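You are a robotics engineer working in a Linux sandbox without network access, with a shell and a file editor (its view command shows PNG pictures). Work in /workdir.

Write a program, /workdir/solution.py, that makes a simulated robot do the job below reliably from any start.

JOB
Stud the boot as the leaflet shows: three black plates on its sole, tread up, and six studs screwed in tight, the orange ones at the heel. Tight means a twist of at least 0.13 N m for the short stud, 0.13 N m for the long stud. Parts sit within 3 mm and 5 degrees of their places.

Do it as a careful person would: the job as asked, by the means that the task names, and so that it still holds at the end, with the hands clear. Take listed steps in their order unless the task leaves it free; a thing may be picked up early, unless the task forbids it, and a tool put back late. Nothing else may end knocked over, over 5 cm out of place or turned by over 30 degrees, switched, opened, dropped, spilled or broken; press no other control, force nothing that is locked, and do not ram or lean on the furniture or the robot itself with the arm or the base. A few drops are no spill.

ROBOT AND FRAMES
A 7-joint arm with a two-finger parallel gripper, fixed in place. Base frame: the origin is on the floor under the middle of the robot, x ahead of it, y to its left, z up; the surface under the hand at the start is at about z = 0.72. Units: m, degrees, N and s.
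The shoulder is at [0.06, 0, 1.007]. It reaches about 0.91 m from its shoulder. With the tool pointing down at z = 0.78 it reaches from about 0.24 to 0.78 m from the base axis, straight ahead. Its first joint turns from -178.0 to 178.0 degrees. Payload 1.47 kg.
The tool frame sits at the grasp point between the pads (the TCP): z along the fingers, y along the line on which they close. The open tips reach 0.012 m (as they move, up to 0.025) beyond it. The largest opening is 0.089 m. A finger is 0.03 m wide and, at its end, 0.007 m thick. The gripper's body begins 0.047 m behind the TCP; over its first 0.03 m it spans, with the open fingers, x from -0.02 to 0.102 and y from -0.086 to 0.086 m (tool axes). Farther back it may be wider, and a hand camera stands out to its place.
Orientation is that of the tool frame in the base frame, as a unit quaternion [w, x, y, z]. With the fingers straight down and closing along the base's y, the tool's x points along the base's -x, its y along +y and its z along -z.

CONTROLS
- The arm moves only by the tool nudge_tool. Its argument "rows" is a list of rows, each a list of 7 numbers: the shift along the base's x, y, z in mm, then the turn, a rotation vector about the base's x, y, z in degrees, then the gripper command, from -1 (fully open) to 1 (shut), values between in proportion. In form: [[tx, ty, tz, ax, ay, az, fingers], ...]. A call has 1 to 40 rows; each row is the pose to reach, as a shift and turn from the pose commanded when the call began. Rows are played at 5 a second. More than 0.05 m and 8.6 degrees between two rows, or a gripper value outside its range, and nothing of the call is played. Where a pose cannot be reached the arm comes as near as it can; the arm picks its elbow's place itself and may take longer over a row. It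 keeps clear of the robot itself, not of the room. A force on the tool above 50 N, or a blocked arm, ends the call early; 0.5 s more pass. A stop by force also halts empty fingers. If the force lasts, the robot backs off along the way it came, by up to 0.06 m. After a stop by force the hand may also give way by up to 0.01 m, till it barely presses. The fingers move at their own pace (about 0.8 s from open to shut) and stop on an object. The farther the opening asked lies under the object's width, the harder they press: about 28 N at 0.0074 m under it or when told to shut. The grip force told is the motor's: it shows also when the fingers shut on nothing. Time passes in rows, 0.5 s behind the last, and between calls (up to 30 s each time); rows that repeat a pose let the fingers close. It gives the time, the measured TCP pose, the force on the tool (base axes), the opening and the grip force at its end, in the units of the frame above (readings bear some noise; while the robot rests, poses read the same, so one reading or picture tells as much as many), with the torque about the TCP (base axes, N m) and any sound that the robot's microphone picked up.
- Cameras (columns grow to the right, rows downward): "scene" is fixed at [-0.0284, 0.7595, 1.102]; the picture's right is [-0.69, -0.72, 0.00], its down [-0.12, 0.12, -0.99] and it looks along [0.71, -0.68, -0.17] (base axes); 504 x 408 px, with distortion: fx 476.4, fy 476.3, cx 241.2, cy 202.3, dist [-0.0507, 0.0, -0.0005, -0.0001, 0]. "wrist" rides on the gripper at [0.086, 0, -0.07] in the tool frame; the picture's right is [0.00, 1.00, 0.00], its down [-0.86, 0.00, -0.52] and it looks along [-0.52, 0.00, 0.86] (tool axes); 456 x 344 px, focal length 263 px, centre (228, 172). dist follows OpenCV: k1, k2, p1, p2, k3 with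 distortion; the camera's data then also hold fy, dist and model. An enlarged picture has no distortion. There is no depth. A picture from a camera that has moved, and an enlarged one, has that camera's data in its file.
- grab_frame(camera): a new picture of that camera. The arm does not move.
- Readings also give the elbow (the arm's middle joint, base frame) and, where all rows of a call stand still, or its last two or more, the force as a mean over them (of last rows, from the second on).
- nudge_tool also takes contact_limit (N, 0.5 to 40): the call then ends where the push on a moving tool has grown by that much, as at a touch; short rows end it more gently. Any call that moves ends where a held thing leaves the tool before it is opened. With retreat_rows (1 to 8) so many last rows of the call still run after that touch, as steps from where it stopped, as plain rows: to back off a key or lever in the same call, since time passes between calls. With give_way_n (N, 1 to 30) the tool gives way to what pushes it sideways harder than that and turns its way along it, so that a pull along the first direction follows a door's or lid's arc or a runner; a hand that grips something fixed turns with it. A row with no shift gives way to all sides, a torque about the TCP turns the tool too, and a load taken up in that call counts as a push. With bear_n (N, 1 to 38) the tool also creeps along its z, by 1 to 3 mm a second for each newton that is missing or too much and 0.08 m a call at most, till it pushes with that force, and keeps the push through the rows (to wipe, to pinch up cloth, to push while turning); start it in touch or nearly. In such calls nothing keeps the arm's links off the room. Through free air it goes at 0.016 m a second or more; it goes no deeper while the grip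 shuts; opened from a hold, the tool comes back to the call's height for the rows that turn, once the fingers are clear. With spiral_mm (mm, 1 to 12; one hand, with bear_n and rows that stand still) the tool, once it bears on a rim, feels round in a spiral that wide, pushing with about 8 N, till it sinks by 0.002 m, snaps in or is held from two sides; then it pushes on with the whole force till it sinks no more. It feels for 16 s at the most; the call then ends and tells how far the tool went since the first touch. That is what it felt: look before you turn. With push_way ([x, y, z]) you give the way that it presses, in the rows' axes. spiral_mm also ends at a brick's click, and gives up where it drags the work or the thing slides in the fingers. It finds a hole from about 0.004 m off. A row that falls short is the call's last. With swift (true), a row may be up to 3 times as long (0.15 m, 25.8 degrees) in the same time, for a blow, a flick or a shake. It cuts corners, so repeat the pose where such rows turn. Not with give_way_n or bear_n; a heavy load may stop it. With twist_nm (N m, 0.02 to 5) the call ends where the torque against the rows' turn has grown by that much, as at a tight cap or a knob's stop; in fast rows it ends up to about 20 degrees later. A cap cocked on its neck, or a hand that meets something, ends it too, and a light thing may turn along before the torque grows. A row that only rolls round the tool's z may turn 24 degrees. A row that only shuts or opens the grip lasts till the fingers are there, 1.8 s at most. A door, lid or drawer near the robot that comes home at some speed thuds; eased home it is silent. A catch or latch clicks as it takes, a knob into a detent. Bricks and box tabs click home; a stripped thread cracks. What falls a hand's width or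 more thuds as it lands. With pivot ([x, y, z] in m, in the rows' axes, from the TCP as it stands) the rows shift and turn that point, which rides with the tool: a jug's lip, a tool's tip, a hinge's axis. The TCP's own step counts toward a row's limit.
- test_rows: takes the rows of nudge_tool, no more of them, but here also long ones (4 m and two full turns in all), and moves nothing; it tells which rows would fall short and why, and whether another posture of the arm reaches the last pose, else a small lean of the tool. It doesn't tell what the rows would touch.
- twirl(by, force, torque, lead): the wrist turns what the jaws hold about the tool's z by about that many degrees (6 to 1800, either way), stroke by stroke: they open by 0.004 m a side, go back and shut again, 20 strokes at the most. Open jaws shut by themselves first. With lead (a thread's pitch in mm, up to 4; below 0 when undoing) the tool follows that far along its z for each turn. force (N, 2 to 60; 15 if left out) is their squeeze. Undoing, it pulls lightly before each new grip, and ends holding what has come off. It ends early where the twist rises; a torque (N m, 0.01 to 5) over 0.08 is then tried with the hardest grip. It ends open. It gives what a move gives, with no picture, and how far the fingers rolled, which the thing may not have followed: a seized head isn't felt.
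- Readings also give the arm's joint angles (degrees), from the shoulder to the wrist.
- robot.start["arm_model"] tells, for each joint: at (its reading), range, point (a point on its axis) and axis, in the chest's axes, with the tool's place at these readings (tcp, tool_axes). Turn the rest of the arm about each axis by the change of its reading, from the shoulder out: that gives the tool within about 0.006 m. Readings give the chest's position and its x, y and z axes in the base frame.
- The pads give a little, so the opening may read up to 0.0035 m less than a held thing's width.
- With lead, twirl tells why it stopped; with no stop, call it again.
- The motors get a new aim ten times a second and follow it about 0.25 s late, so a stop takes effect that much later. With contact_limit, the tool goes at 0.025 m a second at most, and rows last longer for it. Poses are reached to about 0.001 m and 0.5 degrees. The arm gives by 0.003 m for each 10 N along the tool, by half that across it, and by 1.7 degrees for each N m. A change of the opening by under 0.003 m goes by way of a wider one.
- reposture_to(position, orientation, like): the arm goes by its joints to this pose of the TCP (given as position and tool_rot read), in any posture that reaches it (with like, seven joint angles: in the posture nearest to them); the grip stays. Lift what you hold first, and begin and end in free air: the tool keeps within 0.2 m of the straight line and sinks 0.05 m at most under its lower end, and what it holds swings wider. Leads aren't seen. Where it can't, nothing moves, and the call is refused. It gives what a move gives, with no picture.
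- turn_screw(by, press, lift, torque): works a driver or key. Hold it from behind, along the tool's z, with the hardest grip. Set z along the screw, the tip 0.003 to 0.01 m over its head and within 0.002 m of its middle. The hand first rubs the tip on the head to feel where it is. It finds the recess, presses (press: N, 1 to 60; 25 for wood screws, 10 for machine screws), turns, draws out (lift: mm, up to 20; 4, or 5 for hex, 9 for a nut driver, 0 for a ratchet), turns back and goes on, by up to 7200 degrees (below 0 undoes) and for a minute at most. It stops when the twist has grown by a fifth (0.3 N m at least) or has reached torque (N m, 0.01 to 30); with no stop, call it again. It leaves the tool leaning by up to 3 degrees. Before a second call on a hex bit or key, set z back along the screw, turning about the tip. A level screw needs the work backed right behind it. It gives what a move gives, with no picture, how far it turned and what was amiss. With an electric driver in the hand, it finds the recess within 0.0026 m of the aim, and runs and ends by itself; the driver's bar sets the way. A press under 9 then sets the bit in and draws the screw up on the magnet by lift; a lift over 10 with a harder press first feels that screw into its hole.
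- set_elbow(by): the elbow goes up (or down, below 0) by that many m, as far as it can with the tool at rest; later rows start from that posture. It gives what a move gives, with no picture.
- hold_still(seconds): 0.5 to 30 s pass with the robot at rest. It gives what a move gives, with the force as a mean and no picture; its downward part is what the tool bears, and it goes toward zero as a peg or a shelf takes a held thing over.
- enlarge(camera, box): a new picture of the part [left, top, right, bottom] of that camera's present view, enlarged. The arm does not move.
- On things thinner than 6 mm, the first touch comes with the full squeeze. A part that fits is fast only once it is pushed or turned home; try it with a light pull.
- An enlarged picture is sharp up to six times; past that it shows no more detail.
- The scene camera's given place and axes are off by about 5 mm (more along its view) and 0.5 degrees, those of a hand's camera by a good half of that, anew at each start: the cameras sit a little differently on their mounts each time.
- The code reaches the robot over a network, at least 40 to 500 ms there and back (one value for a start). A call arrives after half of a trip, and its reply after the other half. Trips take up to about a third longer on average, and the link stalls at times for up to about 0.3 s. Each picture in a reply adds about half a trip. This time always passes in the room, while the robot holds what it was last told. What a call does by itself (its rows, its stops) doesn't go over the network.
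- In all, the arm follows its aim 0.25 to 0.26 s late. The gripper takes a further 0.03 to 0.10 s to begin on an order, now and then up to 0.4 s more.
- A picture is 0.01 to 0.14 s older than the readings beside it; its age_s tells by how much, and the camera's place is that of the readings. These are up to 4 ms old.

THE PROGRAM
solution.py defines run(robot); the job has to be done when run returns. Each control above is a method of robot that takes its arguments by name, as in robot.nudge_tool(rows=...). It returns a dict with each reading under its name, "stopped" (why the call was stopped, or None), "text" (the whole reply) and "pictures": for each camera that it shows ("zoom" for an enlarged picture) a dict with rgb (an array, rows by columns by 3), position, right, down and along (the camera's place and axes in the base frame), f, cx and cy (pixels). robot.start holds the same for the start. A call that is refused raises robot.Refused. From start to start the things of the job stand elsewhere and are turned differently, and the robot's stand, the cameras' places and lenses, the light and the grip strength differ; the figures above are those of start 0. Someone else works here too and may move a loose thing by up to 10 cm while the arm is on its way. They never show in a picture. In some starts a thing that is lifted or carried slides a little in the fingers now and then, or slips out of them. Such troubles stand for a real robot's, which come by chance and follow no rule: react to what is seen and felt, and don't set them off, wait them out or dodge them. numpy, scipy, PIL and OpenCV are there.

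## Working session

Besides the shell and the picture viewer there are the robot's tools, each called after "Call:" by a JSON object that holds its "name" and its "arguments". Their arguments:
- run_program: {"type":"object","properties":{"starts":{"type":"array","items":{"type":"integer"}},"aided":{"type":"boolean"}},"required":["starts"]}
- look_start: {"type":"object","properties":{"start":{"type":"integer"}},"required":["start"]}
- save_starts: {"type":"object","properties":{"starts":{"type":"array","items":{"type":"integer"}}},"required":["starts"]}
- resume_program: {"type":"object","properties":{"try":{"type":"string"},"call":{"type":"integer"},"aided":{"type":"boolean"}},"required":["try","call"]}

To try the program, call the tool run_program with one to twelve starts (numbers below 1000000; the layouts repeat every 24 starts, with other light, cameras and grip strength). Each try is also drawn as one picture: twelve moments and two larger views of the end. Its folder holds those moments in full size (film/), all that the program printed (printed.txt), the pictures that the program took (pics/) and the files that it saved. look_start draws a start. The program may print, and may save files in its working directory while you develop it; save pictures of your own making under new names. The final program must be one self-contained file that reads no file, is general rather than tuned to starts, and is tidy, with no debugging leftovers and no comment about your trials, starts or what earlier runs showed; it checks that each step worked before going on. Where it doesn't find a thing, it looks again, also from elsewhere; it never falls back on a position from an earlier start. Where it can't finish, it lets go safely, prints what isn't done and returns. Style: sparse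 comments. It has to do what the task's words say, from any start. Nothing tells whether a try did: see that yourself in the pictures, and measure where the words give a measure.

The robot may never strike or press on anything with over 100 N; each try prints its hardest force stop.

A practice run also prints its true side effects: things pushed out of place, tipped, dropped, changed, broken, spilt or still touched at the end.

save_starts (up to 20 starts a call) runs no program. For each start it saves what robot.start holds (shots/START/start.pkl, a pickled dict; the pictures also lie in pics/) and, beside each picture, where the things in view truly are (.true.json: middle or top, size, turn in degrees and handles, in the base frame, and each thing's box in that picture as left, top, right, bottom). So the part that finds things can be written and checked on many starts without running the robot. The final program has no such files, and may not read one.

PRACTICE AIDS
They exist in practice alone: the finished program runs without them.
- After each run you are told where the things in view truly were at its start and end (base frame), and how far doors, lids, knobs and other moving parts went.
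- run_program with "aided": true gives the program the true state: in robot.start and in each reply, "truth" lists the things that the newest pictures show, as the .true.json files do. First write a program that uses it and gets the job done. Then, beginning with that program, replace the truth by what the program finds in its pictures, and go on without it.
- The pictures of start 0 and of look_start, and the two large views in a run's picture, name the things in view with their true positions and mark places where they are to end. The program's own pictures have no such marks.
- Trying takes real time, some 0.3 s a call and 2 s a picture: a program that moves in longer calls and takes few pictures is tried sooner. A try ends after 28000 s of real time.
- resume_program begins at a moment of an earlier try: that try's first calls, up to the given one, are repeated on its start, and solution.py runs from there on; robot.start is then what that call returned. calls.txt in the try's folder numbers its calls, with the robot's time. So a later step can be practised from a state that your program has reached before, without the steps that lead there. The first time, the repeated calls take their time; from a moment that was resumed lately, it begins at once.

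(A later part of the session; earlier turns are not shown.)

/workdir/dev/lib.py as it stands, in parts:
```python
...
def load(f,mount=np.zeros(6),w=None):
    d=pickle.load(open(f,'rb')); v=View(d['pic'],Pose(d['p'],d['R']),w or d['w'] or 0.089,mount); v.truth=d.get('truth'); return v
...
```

```bash
cd /workdir && cat src/a_common.py && cat src/b_view.py
```

```text
"""Studs the boot: heel, ball and toe plate, then the long and the short studs."""
import itertools
from dataclasses import dataclass

import cv2
import numpy as np
from scipy.optimize import least_squares
from scipy.spatial.transform import Rotation

MM = 0.001
X, Y, Z = np.eye(3)
FULL_OPEN = 0.089

# The workstation in the boot's frame: y toward the heel, z up from the table.
TABLE_Z, MAT, BLOCK_TOP, SOLE, PLATE_TOP, RING = 0.72, 0.011, 0.023, 0.177, 0.185, 0.1837
BOARD = np.array([0.145, 0.34])
BLOCK_MID, BLOCK_HALF = np.array([0.012, -0.241]), np.array([0.082, 0.051])
HOLES = np.array([[x, y, BLOCK_TOP] for x in (-0.05, 0.012, 0.074) for y in (-0.272, -0.21)])
SOCKETS = np.array([[mid + side * half, y, RING] for mid, half, y in (
    (0.0, 0.0217, 0.1022), (-0.001, 0.0243, -0.0175), (-0.0033, 0.02825, -0.0693)) for side in (-1, 1)])

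SHANK, SHANK_R, HEX_HEIGHT, HEX_FLAT = 0.006, 0.003, 0.009, 0.0085
PLATE_THICK = 0.008


class Failed(Exception):
    """A step that did not work."""


def unit(v):
    v = np.asarray(v, float)
    return v / np.maximum(np.linalg.norm(v, axis=-1, keepdims=True), 1e-12)


def turn(degrees):
    return Rotation.from_rotvec(degrees, degrees=True).as_matrix()


def turn_of(R):
    return Rotation.from_matrix(R).as_rotvec(degrees=True)


def heading(degrees):
    return np.array([np.cos(np.radians(degrees)), np.sin(np.radians(degrees)), 0.0])


def bearing(v):
    return np.degrees(np.arctan2(v[1], v[0]))


def angle(a, b):
    return np.degrees(np.arccos(np.clip(unit(a) @ unit(b), -1, 1)))


def wrap(degrees):
    return (degrees + 180) % 360 - 180


def hand(yaw, lean=0.0, toward=0.0):
    """Tool axes: the camera's side faces `yaw`, the fingers lean from straight down `toward` a bearing."""
    return turn(lean * heading(toward - 90)) @ turn(yaw * Z) @ np.diag([1.0, -1.0, -1.0])


@dataclass(eq=False)
class Pose:
    p: np.ndarray
    R: np.ndarray

    def __matmul__(self, other):
        if isinstance(other, Pose):
            return Pose(self.p + self.R @ other.p, self.R @ other.R)
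        return self.p + np.asarray(other) @ self.R.T

    def inv(self):
        return Pose(-self.R.T @ self.p, self.R.T)

    def shifted(self, by):
        return Pose(self.p + by, self.R)

    def turned(self, degrees, about=None):
        Q, about = turn(degrees), self.p if about is None else about
        return Pose(about + Q @ (self.p - about), Q @ self.R)


def tip_reach(width):
    """How far the fingertips stand beyond the TCP at this opening."""
    return np.sqrt(0.055 ** 2 - (width / 2 - 0.009035) ** 2) - 0.03004


def hand_boxes(width):
    """The hand as boxes (low corner, high corner) in the tool frame; the first four are the fingers."""
    y, tip = width / 2, tip_reach(width)
    paired = [((-0.016, y, tip - 0.041), (0.016, y + 0.007, tip)),
              ((-0.009, y + 0.007, tip - 0.042), (0.009, y + 0.013, tip - 0.009)),
              ((-0.015, y + 0.003, tip - 0.066), (0.015, y + 0.021, tip - 0.040)),
              ((-0.007, y + 0.015, tip - 0.072), (0.007, y + 0.034, tip - 0.050)),
              ((-0.007, 0.045, -0.085), (0.007, 0.057 + 0.67 * y, tip - 0.062))]
    boxes = [box for lo, hi in paired
             for box in ((lo, hi), ((lo[0], -hi[1], lo[2]), (hi[0], -lo[1], hi[2])))]
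    boxes += [((-0.026, -0.051, -0.08), (0.026, 0.051, -0.047)),
              ((-0.037, -0.051, -0.16), (0.037, 0.051, -0.08)),
              ((-0.045, -0.048, -0.29), (0.045, 0.048, -0.16)),
              ((-0.059, -0.018, -0.122), (-0.034, 0.018, -0.083)),
              ((0.072, -0.017, -0.104), (0.11, 0.017, -0.066)),
              ((0.035, -0.006, -0.13), (0.075, 0.006, -0.092))]
    return np.array(boxes)


def corners(box):
    return np.array(list(itertools.product(*np.transpose(box))))


class View:
    """A picture of the wrist camera. `mount` is the camera's error: shift (m) and turn (degrees)."""

    def __init__(self, picture, tool, width, mount):
        self.rgb = picture["rgb"].astype(np.float32)
        self.size = np.array(self.rgb.shape[1::-1])
        self.f, self.centre = picture["f"], np.array([picture["cx"], picture["cy"]]) - 0.5
        u, _, v = np.linalg.svd(np.stack([picture[k] for k in ("right", "down", "along")], 1))
        self.told, self.tool = Pose(np.array(picture["position"]), u @ v), tool
        self.correct(mount)
        self.hidden = self.cover(hand_boxes(width)[:8])
        self.edge_maps = {}

    def correct(self, mount):
        self.camera = self.told @ Pose(mount[:3], turn(mount[3:]))

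    def cover(self, boxes):
        mask = np.zeros(self.rgb.shape[:2], np.uint8)
        for box in boxes:
            outline = cv2.convexHull(self.pixel(self.tool @ corners(box)).round().astype(np.int32))
            cv2.fillConvexPoly(mask, outline, 1)
        return mask

    def pixel(self, points):
        d = (np.asarray(points) - self.camera.p) @ self.camera.R
        return self.centre + self.f * d[..., :2] / np.maximum(d[..., 2:], 0.01)

    def on_level(self, pixels, z):
        xy = (np.asarray(pixels, float) - self.centre) / self.f
        ray = np.concatenate([xy, np.ones_like(xy[..., :1])], -1) @ self.camera.R.T
        return self.camera.p + ray * (z - self.camera.p[2]) / ray[..., 2:]

    def scale(self, point):
        """Pixels per metre at a point."""
        return self.f / ((point - self.camera.p) @ self.camera.R[:, 2])

    def sample(self, image, pixels):
        flat = np.asarray(pixels, np.float32).reshape(-1, pixels.shape[-2], 2)
        out = cv2.remap(image, flat, None, cv2.INTER_LINEAR, borderMode=cv2.BORDER_REPLICATE)
        return out.reshape(pixels.shape[:-1] + image.shape[2:])

    def shows(self, pixels):
        inside = ((pixels > 1) & (pixels < self.size - 2)).all(-1)
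        u, v = np.moveaxis(np.clip(pixels, 0, self.size - 1).astype(int), -1, 0)
        return inside & (self.hidden[v, u] == 0)

    def plan(self, middle, half, step):
        """The level through `middle` seen from straight above: colours, points and where it shows."""
        xs, ys = (np.arange(-round(h / step), round(h / step) + 1) * step for h in np.broadcast_to(half, 2))
        points = middle + np.stack(np.meshgrid(xs, ys, [0.0], indexing="ij"), -1)[:, :, 0]
        pixels = self.pixel(points)
        return self.sample(self.rgb, pixels), points, self.shows(pixels)

    def edges(self, blur):
        """Edge direction as a doubled angle, with a length near 1 wherever there is a clear edge."""
        if blur not in self.edge_maps:
            image = cv2.GaussianBlur(np.log(self.rgb + 25), (0, 0), 1.0)
            gx, gy = (cv2.Sobel(image, cv2.CV_32F, *d, scale=1 / 8) for d in ((1, 0), (0, 1)))
            xx, yy, xy = (gx * gx).mean(2), (gy * gy).mean(2), (gx * gy).mean(2)
            floor = max(4 * np.median(xx + yy), 0.006 ** 2)
            power = np.sqrt(xx + yy)
            ridge = power / (cv2.dilate(power, np.ones((5, 5))) + 1e-6)
            field = np.dstack([xx - yy, 2 * xy]) * (ridge ** 2 / (xx + yy + floor))[..., None]
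            self.edge_maps[blur] = cv2.GaussianBlur(field, (0, 0), blur) if blur else field
        return self.edge_maps[blur]


def blueness(rgb):
    return (rgb[..., 2] - rgb[..., 0]) / (rgb[..., 2] + rgb[..., 0] + 10)


def find_board(view):
    """The blue board's pose (either end may be the heel's) and whether all of it shows."""
    below = np.append(view.camera.p[:2], TABLE_Z + MAT)
    rgb, points, shows = view.plan(below, 0.7, 0.003)
    mask = cv2.morphologyEx(((blueness(rgb) > 0.02) & shows).astype(np.uint8), cv2.MORPH_OPEN, np.ones((3, 3)))
    count, labels, stats, _ = cv2.connectedComponentsWithStats(mask)
    best = None
    for k in np.nonzero(stats[1:, 4] * 0.003 ** 2 > 0.02)[0] + 1:
        middle, sides, yaw = cv2.minAreaRect(points[labels == k][:, :2].astype(np.float32))
        misfit = np.abs(np.sort(sides) - 2 * BOARD + 0.008).max()
        if best is None or misfit < best[0]:
            best = misfit, Pose(np.append(middle, TABLE_Z), turn((yaw + 90 * (sides[0] > sides[1])) * Z))
    return (None, False) if best is None else (best[1], best[0] < 0.025)


def ring_match(view, middle, half, step):
    """How well each point of a level matches the brass rim of a socket."""
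    pad = round(0.008 / step)
    rgb, points, shows = view.plan(middle, np.add(half, pad * step), step)
    hue = (rgb[..., 1] - rgb[..., 2]) / (np.abs(rgb[..., 0] - rgb[..., 2]) + 10)
    brown = blueness(rgb) < -0.3
    hue = np.clip(hue - np.median(hue[brown] if brown.any() else hue), 0, 0.14) * (blueness(rgb) < -0.15)
    radius = np.hypot(*np.mgrid[-pad:pad + 1, -pad:pad + 1]) * step
    rim = np.clip((0.0058 - radius) / 0.0004 + 0.5, 0, 1) * np.clip((radius - 0.0032) / 0.0004 + 0.5, 0, 1)
    match = cv2.matchTemplate(hue.astype(np.float32), rim.astype(np.float32), cv2.TM_CCOEFF_NORMED)
    whole = cv2.erode(shows.astype(np.uint8), (radius < 0.007).astype(np.uint8))[pad:-pad, pad:-pad]
    return np.nan_to_num(match) * whole, points[pad:-pad, pad:-pad]


def find_ring(view, near, within=0.008):
    """The middle of a socket's rim on the level of `near`, or None."""
    step = 0.0002
    match, points = ring_match(view, near, within, step)
    i, j = np.unravel_index(match.argmax(), match.shape)
    if match[i, j] < 0.55 or not (0 < i < len(match) - 1 and 0 < j < len(match) - 1):
        return None
    lines = match[i - 1:i + 2, j], match[i, j - 1:j + 2]
    if min(map(min, lines)) <= 0:
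        return None
    return points[i, j] + step * np.array([(a - c) / (2 * (a + c - 2 * b) - 1e-9) for a, b, c in lines] + [0])


def find_boot(view, board):
    """The boot's frame from the pattern of its sockets, or None."""
    step = 0.0005
    match, points = ring_match(view, board.p + RING * Z, 0.15, step)
    match = cv2.dilate(match, np.ones((5, 5)))
    shifts = np.stack(np.mgrid[-60:61, -60:61], -1).reshape(-1, 1, 2)
    best = 0.45, None
    for yaw in np.add.outer([0, 180], np.arange(-5, 5.1, 0.5)).ravel():
        R = turn(yaw * Z) @ board.R
        cells = shifts + np.round((SOCKETS @ R.T)[:, :2] / step).astype(int) + len(match) // 2
        score = match[cells[..., 0], cells[..., 1]].mean(1)
        if score.max() > best[0]:
            best = score.max(), Pose(board.p + np.append(shifts[score.argmax(), 0] * step, 0), R)
    return best[1]


def calibrate(views, boot):
    """Fits the camera's mounting error and the boot's frame to the sockets in several views."""
    sightings = []
    for view in views:
        rings = [(k, find_ring(view, socket, 0.009)) for k, socket in enumerate(boot @ SOCKETS)]
        rings = [(k, view.pixel(ring)) for k, ring in rings if ring is not None]
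        if len(rings) >= 3:
            sightings.append((view, *map(np.array, zip(*rings))))
    if len(sightings) < 4:
        raise Failed("the sockets show in too few views")

    def frame(x):
        return Pose(boot.p + x[6:9] * MM, turn(x[9] * Z) @ boot.R)

    def residuals(x):
        out = [x[:3] / 3, x[3:6] / 0.3, x[10:] / 0.1]
        for (view, which, pixels), wobble in zip(sightings, x[10:].reshape(-1, 3)):
            view.correct(np.r_[(x[:3] + wobble) * MM, x[3:6]])
            error = view.pixel(frame(x) @ SOCKETS[which]) - pixels
            out.append(error.ravel() / view.scale(frame(x) @ (RING * Z)) / 0.0001)
        return np.concatenate(out)

    fit = least_squares(residuals, np.zeros(10 + 3 * len(sightings)), loss="soft_l1", f_scale=2)
    if np.median(np.abs(fit.fun[6:])) > 3:
        raise Failed("the views of the sockets do not agree")
    return np.r_[fit.x[:3] * MM, fit.x[3:6]], frame(fit.x)
```

```bash
cd /workdir && cat dev/base.py && cat dev/lib.py && cat dev/grid.py && ls dev runs runs/009_start8 && nproc && free -g
```

```text
import numpy as np, cv2, pickle, time
from scipy.spatial.transform import Rotation as Rot
np.set_printoptions(precision=4, suppress=True, linewidth=200)
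DOWN = np.array([[-1., 0, 0], [0, 1, 0], [0, 0, -1]])
def rv(v): return Rot.from_rotvec(np.radians(v)).as_matrix()
def rz(a): return rv([0, 0, a])
def qmat(q): return Rot.from_quat([q[1], q[2], q[3], q[0]]).as_matrix()
def matq(R):
    q = Rot.from_matrix(R).as_quat(); return [q[3], q[0], q[1], q[2]]
def gcmd(w): return float(np.clip(1 - 2 * w / 0.089, -1, 1))
class Arm:
    def __init__(s, robot):
        s.r = robot; s.g = -1.0; s.take(robot.start); s.n = 0; s.log = []
    def take(s, r):
        s.last = r; s.p = np.array(r['position'], float); s.R = qmat(r['tool_rot']); return r
    def rows(s, p, R, g=None, step=0.04, astep=7.5):
        d = np.array(p) - s.p; w = Rot.from_matrix(R @ s.R.T).as_rotvec(degrees=True)
        n = int(max(1, np.ceil(np.linalg.norm(d) / step), np.ceil(np.linalg.norm(w) / astep)))
        g = s.g if g is None else g
        return [[*(d * 1000 * k / n), *(w * k / n), g] for k in range(1, n + 1)]
    def nudge(s, rows, **k):
        rows = [[float(x) for x in r] for r in rows]
        s.g = rows[-1][6]
        return s.take(s.r.nudge_tool(rows=rows, **k))
    def go(s, p, R=None, g=None, step=0.04, astep=7.5, **k):
        R = s.R if R is None else R
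        rows = s.rows(p, R, g, step, astep)
        r = s.nudge(rows, **k)
        e = (s.p - p) * 1000; a = Rot.from_matrix(s.R @ R.T).as_rotvec(degrees=True)
        if r['stopped'] or np.linalg.norm(e) > 1.5: print('go', np.round(p, 4), 'err', e.round(1), a.round(1), r['stopped'])
        return r
    def grip(s, g, n=1): return s.nudge([[0, 0, 0, 0, 0, 0, g]] * n)
    def save(s, name, pic):
        cv2.imwrite(f'{name}.png', pic['rgb'][..., ::-1])
        pickle.dump(dict(pic=pic, p=s.p, R=s.R, truth=s.last.get('truth'), w=s.last.get('gripper_width')), open(f'{name}.pkl', 'wb'))
        return pic
    def snap(s, name, cam='wrist'):
        r = s.r.grab_frame(camera=cam); s.rep = r
        return s.save(name, r['pictures'][cam])
    def zoom(s, name, pic, P, k=4, cam='wrist'):
        u, v = proj(pic, P); H, W = pic['rgb'].shape[:2]
        w, h = W / k, H / k
        l = int(np.clip(u - w / 2, 0, W - w)); t = int(np.clip(v - h / 2, 0, H - h))
        r = s.r.enlarge(camera=cam, box=[l, t, int(l + w), int(t + h)]); s.rep = r
        return s.save(name, r['pictures']['zoom'])
def proj(pic, P):
    d = np.asarray(P) - pic['position']
    z = d @ pic['along']
    return np.stack([pic['cx'] + pic['f'] * (d @ pic['right']) / z, pic['cy'] + pic['f'] * (d @ pic['down']) / z], -1)
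CAMP = np.array([0.086, 0, -0.07]); CAMA = np.array([-0.516, 0, 0.8566])
def view_pose(P, R, dist, up=0.0):
    a = Rot.from_rotvec([0, np.radians(up), 0]).apply(CAMA)
    return np.array(P) - R @ (CAMP + a * dist)
OUT = np.diag([1., -1, -1])
def pose(yaw, tilt=0, tdir=0):
    """yaw: direction of the tool's x; tilt: fingers point toward azimuth tdir"""
    return rv(tilt * np.array([np.sin(np.radians(tdir)), -np.cos(np.radians(tdir)), 0])) @ rz(yaw) @ OUT
class Kin:
    def __init__(s, start):
        m = start['arm_model']; s.at = np.array(m['at']); s.ax = np.array(m['axis']); s.ax /= np.linalg.norm(s.ax, axis=1)[:, None]
        s.pt = np.array(m['point']) + start['chest position']; s.tcp = np.array(m['tcp']) + start['chest position']
        s.R0 = np.array(m['tool_axes']).T; s.lim = np.array(m['range'])
    def fk(s, q):
        Q = Rot.from_rotvec(s.ax * np.radians(np.asarray(q) - s.at)[:, None]).as_matrix()
        R = np.eye(3); t = np.zeros(3); P = []; A = []
        for i in range(7):
            P.append(R @ s.pt[i] + t); A.append(R @ s.ax[i])
            t = t + R @ (s.pt[i] - Q[i] @ s.pt[i]); R = R @ Q[i]
        return R @ s.tcp + t, R @ s.R0, np.array(P), np.array(A)
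    def ik(s, p, R, q0=None):
        if q0 is None:
            az = np.degrees(np.arctan2(p[1], p[0] - 0.06)); q0 = [az, 10, 0, 80, 0, 80, 0]
            R1 = s.fk(q0)[1]; q0[6] = np.clip(np.degrees(np.arctan2(R[:, 0] @ R1[:, 1], R[:, 0] @ R1[:, 0])), -170, 170)
        q = np.array(q0, float)
        for it in range(80):
            p1, R1, P, A = s.fk(q)
            e = np.r_[p - p1, 0.3 * Rot.from_matrix(R @ R1.T).as_rotvec()]
            if np.abs(e).max() < 3e-4: return q, True
            J = np.vstack([np.cross(A, p1 - P).T, 0.3 * A.T]); J[:, 2] = 0
            dq = np.degrees(J.T @ np.linalg.solve(J @ J.T + 1e-4 * np.eye(6), e))
            q = np.clip(q + dq / max(1, np.abs(dq).max() / 15), s.lim[:, 0], s.lim[:, 1])
        return q, False
def repost(A, K, p, R):
    q, ok = K.ik(np.array(p), R)
    r = A.take(A.r.reposture_to(position=[float(x) for x in p], orientation=[float(x) for x in matq(R)], like=[float(x) for x in q]))
    print('repost', ok, q.round(), r['joint angles'], r['time_s'])
    return r
def tip(w): return np.sqrt(.055**2-(.035465-(.089-w)/2)**2)-.042039+.012
def fine(A,p,R,n=3,g=None,tol=0.0003):
    p=np.array(p,float)
    A.nudge(A.rows(p,R,g))
    for k in range(n):
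        e=p-A.p; a=Rot.from_matrix(R@A.R.T).as_rotvec(degrees=True)
        print('  fine',k,(e*1000).round(2),a.round(2))
        if np.linalg.norm(e)<tol and np.linalg.norm(a)<0.25: break
        A.nudge(A.rows(p,R))
def st(A,tag):
    r=A.last; print(tag,'t',r['time_s'],'p',r['position'],'F',r['ft_force'],'M',r['moment'],'w',r['gripper_width'],'gf',r['grip_force'],'stop',r['stopped'],{k:v for k,v in r.items() if k not in ('stopped','text','time_s','position','tool_rot','ft_force','moment','gripper_width','grip_force','joint angles','elbow',"joints allow a turn about the tool's z of",'chest position','chest axes','truth','pictures')})
def scene(A,name,P,k=6):
    pic=A.r.start['pictures']['scene'] if not hasattr(A,'sc') else A.sc
    A.zoom(name,pic,P,k,'scene')
def tr(A,names):
    for t in A.rep.get('truth',[]):
        if any(n in t['name'] for n in names): print('    T',t['name'],t['centre'],t['yaw'],t['tilt'],t['foot_top_z'])
class Arm2(Arm):
    def __init__(s, robot):
        super().__init__(robot); s.cp=s.p.copy(); s.cR=s.R.copy()
    def sync(s): s.cp=s.p.copy(); s.cR=s.R.copy()
    def mv(s,p,R=None,g=None,step=0.04,astep=7.5,rep=0,**k):
        R=s.cR if R is None else R; p=np.array(p,float)
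        d=p-s.cp; w=Rot.from_matrix(R@s.cR.T).as_rotvec(degrees=True)
        n=int(max(1,np.ceil(np.linalg.norm(d)/step),np.ceil(np.linalg.norm(w)/astep))); g=s.g if g is None else g
        r=s.nudge([[*(d*1000*i/n),*(w*i/n),g] for i in list(range(1,n+1))+[n]*rep],**k)
        s.cp=p; s.cR=R
        if r['stopped'] or np.linalg.norm(s.p-p)>0.005:
            print('mv',p.round(4),((s.p-p)*1000).round(1),r['stopped']); s.sync()
        return r
    def fine(s,p,R,n=4,tol=0.0004,**k):
        p=np.array(p,float); s.mv(p,R,rep=3,**k)
        for i in range(n):
            e=p-s.p
            if np.linalg.norm(e)<tol: break
            s.mv(s.cp+0.8*e,rep=2)
        print('  fine',i,((p-s.p)*1000).round(1),s.last['joint angles'])
def frame(z,x):
    z=np.array(z,float); z/=np.linalg.norm(z); x=np.array(x,float); x=x-z*(x@z); x/=np.linalg.norm(x); return np.stack([x,np.cross(z,x),z],1)
def azv(a): return np.array([np.cos(np.radians(a)),np.sin(np.radians(a)),0])
UP=np.array([0,0,1.])
import glob,pickle,time,sys,os
for f in sorted(glob.glob('/workdir/src/[a-y]_*.py')): exec(compile(open(f).read(),f,'exec'))
np.set_printoptions(precision=4, suppress=True, linewidth=200)
def load(f,mount=np.zeros(6),w=None):
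    d=pickle.load(open(f,'rb')); v=View(d['pic'],Pose(d['p'],d['R']),w or d['w'] or 0.089,mount); v.truth=d.get('truth'); return v
def show(ims,n=4,f='/workdir/pics/a.png'):
    ims=[np.clip(i,0,255).astype(np.uint8) for i in ims]; ims=[np.dstack([i]*3) if i.ndim==2 else i for i in ims]
    h=max(i.shape[0] for i in ims); w=max(i.shape[1] for i in ims)
    ims=[cv2.copyMakeBorder(i,0,h-i.shape[0],0,w-i.shape[1],0) for i in ims]
    while len(ims)%n: ims.append(ims[0]*0)
    cv2.imwrite(f,np.vstack([np.hstack(ims[i:i+n]) for i in range(0,len(ims),n)])[...,::-1])
import sys,cv2,numpy as np,glob
n=int(sys.argv[1]); sc=float(sys.argv[2])
fs=[f for a in sys.argv[3:] for f in sorted(glob.glob(a))]
ims=[]
for f in fs:
    i=cv2.imread(f); i=cv2.resize(i,None,fx=sc,fy=sc,interpolation=cv2.INTER_AREA if sc<1 else cv2.INTER_CUBIC)
    cv2.putText(i,f.split('/')[-1][:-4],(3,14),0,0.45,(0,0,255),1); ims.append(i)
h=max(i.shape[0] for i in ims); w=max(i.shape[1] for i in ims)
ims=[cv2.copyMakeBorder(i,0,h-i.shape[0],0,w-i.shape[1],0) for i in ims]
while len(ims)%n: ims.append(ims[0]*0)
cv2.imwrite('/workdir/pics/a.png',np.vstack([np.hstack(ims[i:i+n]) for i in range(0,len(ims),n)]))
dev:
base.py
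cal.pkl
e1.py
e2.py
e3.py
e4.py
e5.py
e6.py
fix0.npy
grid.py
kin.py
lib.py
v1.py

runs:
003_start0
004_start0
005_start0
006_start0
007_start0
008_start0
009_start13
009_start15
009_start18
009_start23
009_start6
009_start8

runs/009_start8:
c0.pkl
c0.png
c1.pkl
c1.png
c2.pkl
c2.png
c4.pkl
c4.png
c5.pkl
c5.png
calls.txt
film
film.png
over.pkl
over.png
p.pkl
p.png
p0.pkl
p0.png
p1.pkl
p1.png
p2.pkl
p2.png
pics
printed.txt
s0.pkl
s0.png
s1.pkl
s1.png
solution.py
t0.pkl
t0.png
t1.pkl
t1.png
t2.pkl
t2.png
t3.pkl
t3.png
truth.pkl
z0_0.pkl
z0_0.png
z0_1.pkl
z0_1.png
z1_0.pkl
z1_0.png
z1_1.pkl
z1_1.png
z2_0.pkl
z2_0.png
z2_1.pkl
z2_1.png
z3_0.pkl
z3_0.png
z3_1.pkl
z3_1.png
z4_0.pkl
z4_0.png
z4_1.pkl
z4_1.png
z5_0.pkl
z5_0.png
z5_1.pkl
z5_1.png
2
               total        used        free      shared  buff/cache   available
Mem:               3           0           3           0           0           3
Swap:              0           0           0
```

```bash
cd /workdir && cat dev/e6.py; cat dev/kin.py; ls runs/009_start18 runs/009_start23; cat runs/009_start18/printed.txt | tail -20; python3 dev/grid.py 4 1 'runs/009_start15/z*.png'
```

```text
def run(robot):
    t0=time.time()
    A = Arm2(robot); K=Kin(robot.start)
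    w=robot.start['pictures']['wrist']
    Co=A.R.T@(w['position']-A.p); CR=A.R.T@np.stack([w['right'],w['down'],w['along']],1)
    def cam():
        R=A.R@CR; return dict(position=A.p+A.R@Co,right=R[:,0],down=R[:,1],along=R[:,2],f=w['f'],cx=w['cx'],cy=w['cy'],rgb=w['rgb'])
    repost(A,K,[0.40,0.08,1.2],pose(0,40,0)); A.sync(); A.mv(A.cp,rep=2)
    A.snap('over'); T=A.rep['truth']
    B=np.array([t for t in T if t['name'].startswith('boot on')][0]['centre']); B[2]=0
    P=B+[0,0.016,0.904]
    for i,(yaw,tilt,dist,k) in enumerate(((0,25,0.3,2.5),(0,0,0.18,1.5),(100,0,0.19,1.3),(0,20,0.2,0),(-100,0,0.19,1.3),(0,25,0.19,1.6))):
        R=pose(yaw,tilt,0); A.mv(view_pose(P,R,dist,up=-8),R,rep=4 if k else 0)
        if k: A.zoom(f'c{i}',cam(),P,k)
    for i,(off,R,dist) in enumerate((([0.0,-0.28,0.735],pose(0,31,0),0.38),([0.0,-0.28,0.735],pose(-20,5,0),0.27))):
        A.mv(view_pose(B+off,R,dist,up=-9),R,rep=4); print(A.last['joint angles'])
        A.snap(f's{i}'); T=A.rep['truth']
        if i==0:
            for j,b in enumerate(([0,0,228,172],[228,0,456,172],[0,130,228,302],[228,130,456,302])):
                A.save(f't{j}',robot.enlarge(camera='wrist',box=b)['pictures']['zoom'])
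            studs=[t for t in T if t['name'].endswith('stud')]
        for j,t in enumerate(studs): A.zoom(f'z{j}_{i}',cam(),t['centre'],6)
    R=pose(0,31,0); A.mv(view_pose(B+[0,-0.1,0.745],R,0.38),R);A.mv(view_pose(B+[0,0.26,0.745],R,0.36,up=-9),R,rep=4); print(A.last['joint angles'])
    A.snap('p'); T=A.rep['truth']; plates=[t for t in T if t['name'].endswith('plate')]
    for j,t in enumerate(plates): A.zoom(f'p{j}',cam(),t['centre'],4)
    pickle.dump(dict(B=B,studs=studs,plates=plates,all=T),open('truth.pkl','wb'))
    print('real',t0,time.time())
import numpy as np, pickle
from scipy.spatial.transform import Rotation as Rot
np.set_printoptions(precision=4, suppress=True, linewidth=200)
def mk(s):
    d=pickle.load(open(f'/workdir/shots/{s}/start.pkl','rb')); m=d['arm_model']
    def fk(q):
        R=np.eye(3); t=np.zeros(3); pts=[];axs=[]
        for i in range(7):
            a=np.array(m['axis'][i]); a/=np.linalg.norm(a); p=np.array(m['point'][i])
            pts.append(R@p+t); axs.append(R@a)
            Q=Rot.from_rotvec(a*np.radians(q[i]-m['at'][i])).as_matrix()
            t=t+R@(p-Q@p); R=R@Q
        return R@np.array(m['tcp'])+t+d['chest position'], R@np.array(m['tool_axes']).T, np.array(pts), np.array(axs)
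    return fk,d
if __name__=='__main__':
    fk,d=mk(0)
    for x in fk([0]*7): print(x)
    print(fk([0,20,0,100,0,80,0])[:2])
    for s in range(24):
        f,dd=mk(s); print(s,dd['joint angles'],dd['gripper_width'],f([0]*7)[0], dd['pictures']['wrist']['f'],dd['pictures']['wrist']['cx'],dd['pictures']['wrist']['rgb'].mean((0,1)).round())
runs/009_start18:
calls.txt
film
film.png
over.pkl
over.png
pics
printed.txt
solution.py

runs/009_start23:
calls.txt
film
film.png
over.pkl
over.png
pics
printed.txt
solution.py
repost True [ 21. -51.   0. 135. -15.  59.  24.] [22.1, -51.0, -0.7, 134.9, -16.6, 59.3, 25.3] 4.1
Traceback (most recent call last):
  File "solution.py", line 138, in run
    B=np.array([t for t in T if t['name'].startswith('boot on')][0]['centre']); B[2]=0
               ~~~~~~~~~~~~~~~~~~~~~~~~~~~~~~~~~~~~~~~~~~~~~~~~~^^^
IndexError: list index out of range
```

View /workdir/pics/a.png

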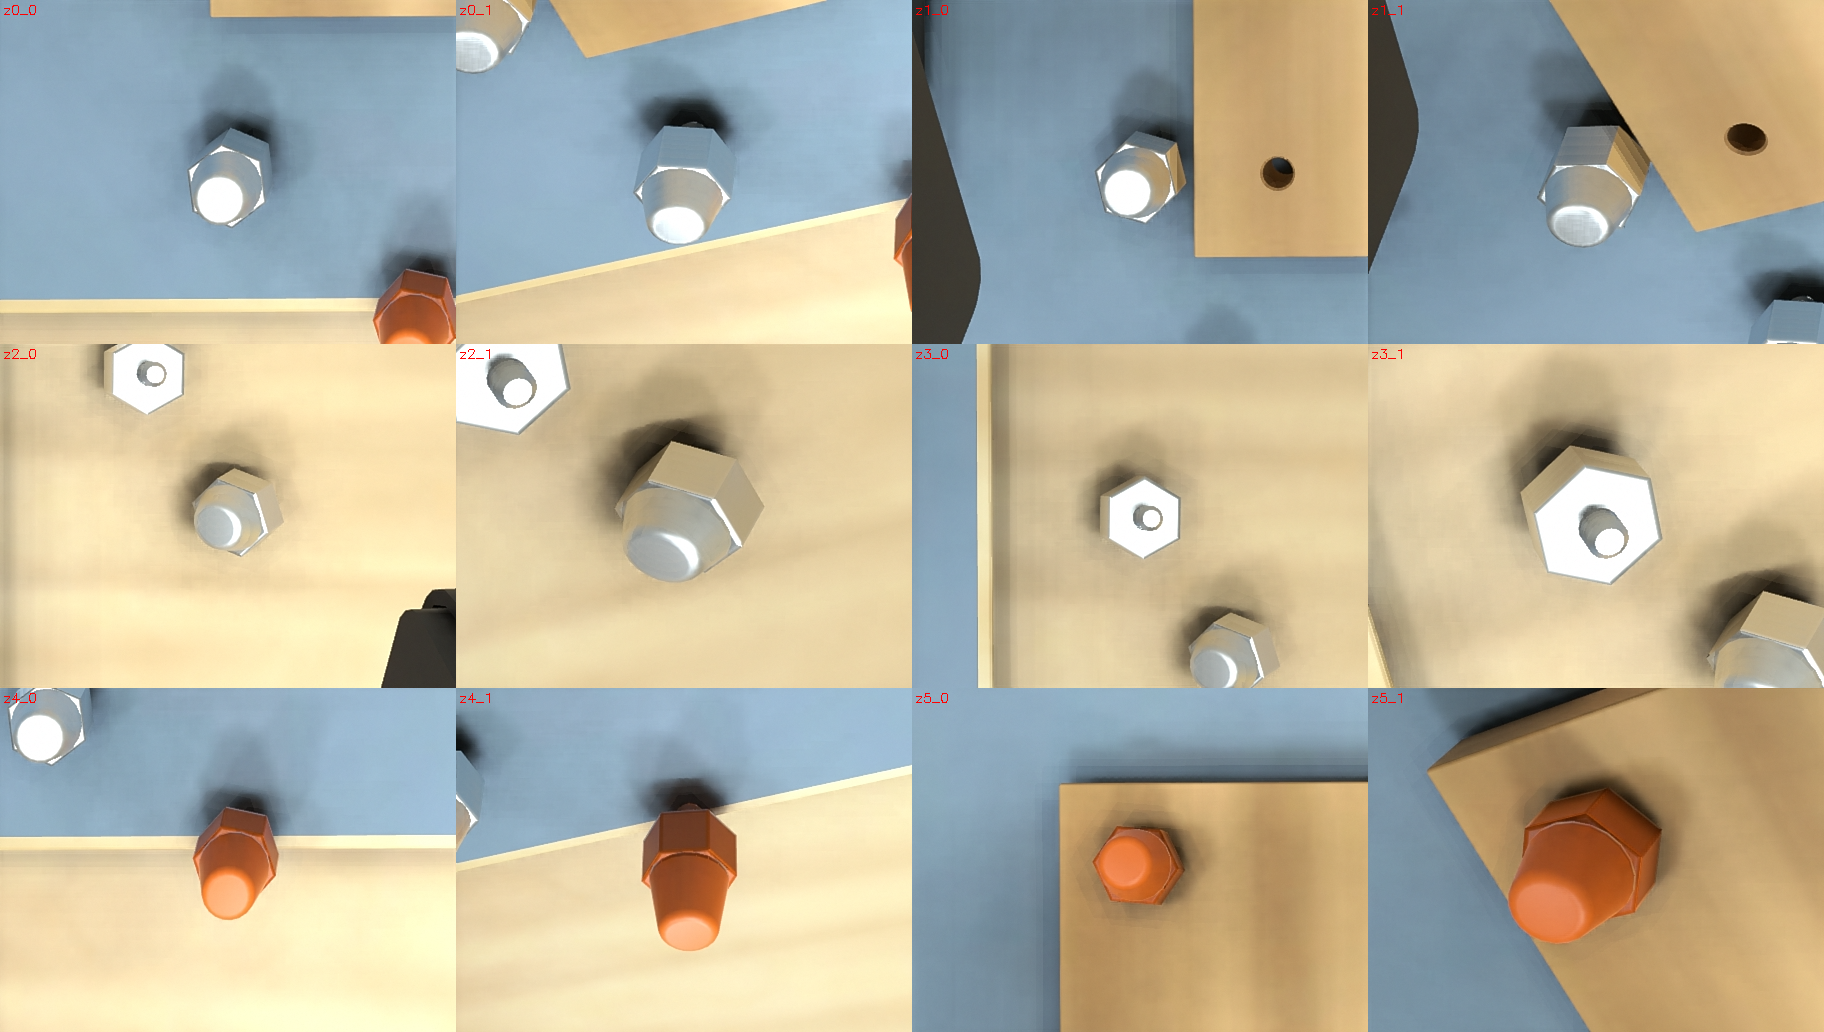

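```bash
cd /workdir && ls shots/0 shots/0/pics; python3 - <<'E'
import json,glob,numpy as np
for s in range(24):
    T={}
    allt=[]
    for f in glob.glob(f'shots/{s}/pics/*.true.json'):
        d=json.load(open(f))
        d=d if isinstance(d,list) else d.get('things',d)
        for t in d:
            key=(t['name'],tuple(np.round(t.get('centre',t.get('top')),3)))
            T[key]=t
    B=[t for t in T.values() if t['name'].startswith('boot on')]
    B=np.array(B[0]['centre']) if B else np.zeros(3)
    print(s,B[:2].round(3),end=' | ')
    for t in T.values():
        if t['name'].endswith('stud'):
            c=np.array(t['centre']); print(t['name'][0],((c[:2]-B[:2])*1000).round().astype(int),int(round(c[2]*1000)),'t%d'%round(t['tilt']),end='; ')
    print()
print(list(T.values())[0])
E
```

```text
shots/0:
pics
start.pkl

shots/0/pics:
000_scene.json
000_scene.png
000_scene.true.json
000_wrist.json
000_wrist.png
000_wrist.true.json
0 [ 0.655 -0.03 ] | s [-143 -184] 742 t0; s [  12 -210] 748 t0; s [  17 -309] 739 t90; s [  63 -308] 739 t90; l [-133 -312] 745 t0; l [  62 -165] 740 t103; 
1 [0.605 0.12 ] | s [-132 -188] 742 t0; s [   1 -173] 739 t90; s [  11 -354] 728 t90; s [ 108 -229] 742 t0; l [ -78 -328] 745 t0; l [ 112 -195] 745 t0; 
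2 [0. 0.] | s [525 -26] 742 t0; s [667 -90] 748 t0; s [ 667 -152] 748 t0; s [ 693 -211] 742 t0; l [ 461 -119] 729 t103; l [741 -56] 745 t0; 
3 [0. 0.] | s [473  91] 742 t0; s [640  46] 742 t0; s [617 -52] 748 t0; s [679 -52] 748 t0; l [501 -43] 745 t0; l [711  63] 745 t0; 
4 [0. 0.] | s [ 569 -154] 739 t90; s [ 628 -159] 742 t0; s [ 617 -252] 748 t0; s [ 669 -292] 742 t0; l [ 576 -311] 745 t0; l [ 772 -223] 729 t103; 
5 [ 0.605 -0.03 ] | s [ -50 -210] 748 t0; s [  12 -210] 748 t0; s [  51 -330] 742 t0; s [ 174 -229] 731 t0; l [ -11 -313] 745 t0; l [ 117 -161] 745 t0; 
6 [0.605 0.02 ] | s [ -86 -199] 739 t90; s [ -11 -180] 742 t0; s [ -23 -357] 728 t90; s [ 103 -283] 742 t0; l [ -88 -333] 745 t0; l [ 164 -234] 729 t103; 
7 [ 0.605 -0.03 ] | s [-105 -174] 742 t0; s [  12 -210] 748 t0; s [  -9 -326] 742 t0; s [  62 -310] 739 t90; l [-117 -299] 745 t0; l [ 113 -191] 745 t0; 
8 [0.605 0.12 ] | s [ -93 -191] 742 t0; s [   3 -169] 742 t0; s [  -3 -349] 729 t46; s [  50 -373] 729 t111; l [ -87 -326] 745 t0; l [ 130 -235] 745 t0; 
9 [0.605 0.22 ] | s [ -37 -172] 739 t90; s [   6 -162] 742 t0; s [  12 -272] 748 t0; s [  75 -305] 742 t0; l [-122 -265] 745 t0; l [ 124 -199] 745 t0; 
10 [0. 0.] | s [449  64] 731 t0; s [602  48] 739 t90; s [592 -88] 739 t90; s [679 -52] 748 t0; l [466 -63] 745 t0; l [680  45] 745 t0; 
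11 [ 0.655 -0.03 ] | s [ -87 -213] 739 t90; s [ -27 -172] 742 t0; s [ -20 -311] 742 t0; s [  47 -356] 731 t0; l [-100 -356] 734 t0; l [  61 -180] 745 t0; 
12 [0.605 0.12 ] | s [-140 -253] 742 t0; s [  10 -170] 742 t0; s [ -44 -309] 739 t90; s [ 104 -316] 742 t0; l [-104 -307] 745 t0; l [  54 -167] 740 t103; 
13 [0.605 0.02 ] | s [ -87 -232] 739 t90; s [  12 -210] 748 t0; s [  67 -369] 731 t0; s [ 131 -352] 731 t0; l [  -9 -405] 729 t103; l [ 199 -177] 729 t103; 
14 [0. 0.] | s [522   2] 742 t0; s [647  47] 739 t90; s [ 632 -155] 731 t180; s [ 739 -112] 742 t0; l [ 562 -139] 734 t0; l [732  12] 745 t0; 
15 [ 0.605 -0.03 ] | s [-107 -195] 742 t0; s [ -51 -178] 742 t0; s [  11 -397] 729 t45; s [  45 -375] 731 t180; l [-140 -238] 745 t0; l [  74 -210] 750 t0; 
16 [0. 0.] | s [519  -5] 742 t0; s [621  39] 742 t0; s [638 -90] 739 t90; s [ 749 -119] 742 t0; l [549 -96] 740 t103; l [778  49] 729 t103; 
17 [0.605 0.02 ] | s [ -28 -174] 739 t90; s [  12 -210] 748 t0; s [  12 -272] 748 t0; s [ 116 -289] 742 t0; l [ -35 -304] 745 t0; l [ 142 -130] 745 t0; 
18 [0.605 0.22 ] | s [ -99 -218] 742 t0; s [  11 -173] 739 t90; s [  -1 -366] 731 t0; s [ 126 -324] 742 t0; l [ -54 -381] 734 t180; l [  77 -181] 745 t0; 
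19 [0.605 0.22 ] | s [ -50 -210] 748 t0; s [  12 -176] 742 t0; s [  50 -308] 739 t90; s [ 172 -282] 731 t0; l [ -13 -350] 734 t0; l [ 142 -160] 745 t0; 
20 [0.605 0.02 ] | s [-125 -226] 742 t0; s [ -29 -172] 739 t90; s [ -17 -336] 742 t0; s [ 114 -247] 742 t0; l [ -89 -350] 734 t0; l [  87 -176] 745 t0; 
21 [0.605 0.02 ] | s [-157 -239] 731 t0; s [  12 -210] 748 t0; s [  18 -301] 742 t0; s [  44 -369] 731 t0; l [ -50 -329] 745 t0; l [  74 -210] 750 t0; 
22 [0. 0.] | s [ 541 -150] 742 t0; s [ 617 -190] 748 t0; s [ 609 -290] 742 t0; s [ 689 -293] 742 t0; l [ 544 -297] 740 t103; l [ 766 -176] 734 t0; 
23 [ 0.605 -0.08 ] | s [-160 -229] 728 t90; s [  -9 -173] 739 t90; s [ -11 -334] 742 t0; s [  53 -313] 742 t0; l [-100 -356] 734 t0; l [  63 -170] 745 t0; 
{'name': 'toe plate', 'centre': [0.53, 0.16, 0.746], 'size': [0.038, 0.092, 0.01], 'yaw': -2.0, 'tilt': 0, 'foot_top_z': [0.741, 0.751], 'box': [189, 311, 236, 336]}
```

```bash
cd /workdir && python3 dev/grid.py 4 1 'runs/009_start8/z*.png' && cp pics/a.png pics/b.png && python3 dev/grid.py 4 1 'runs/009_start13/z*.png'
```

```text
(no output)
```

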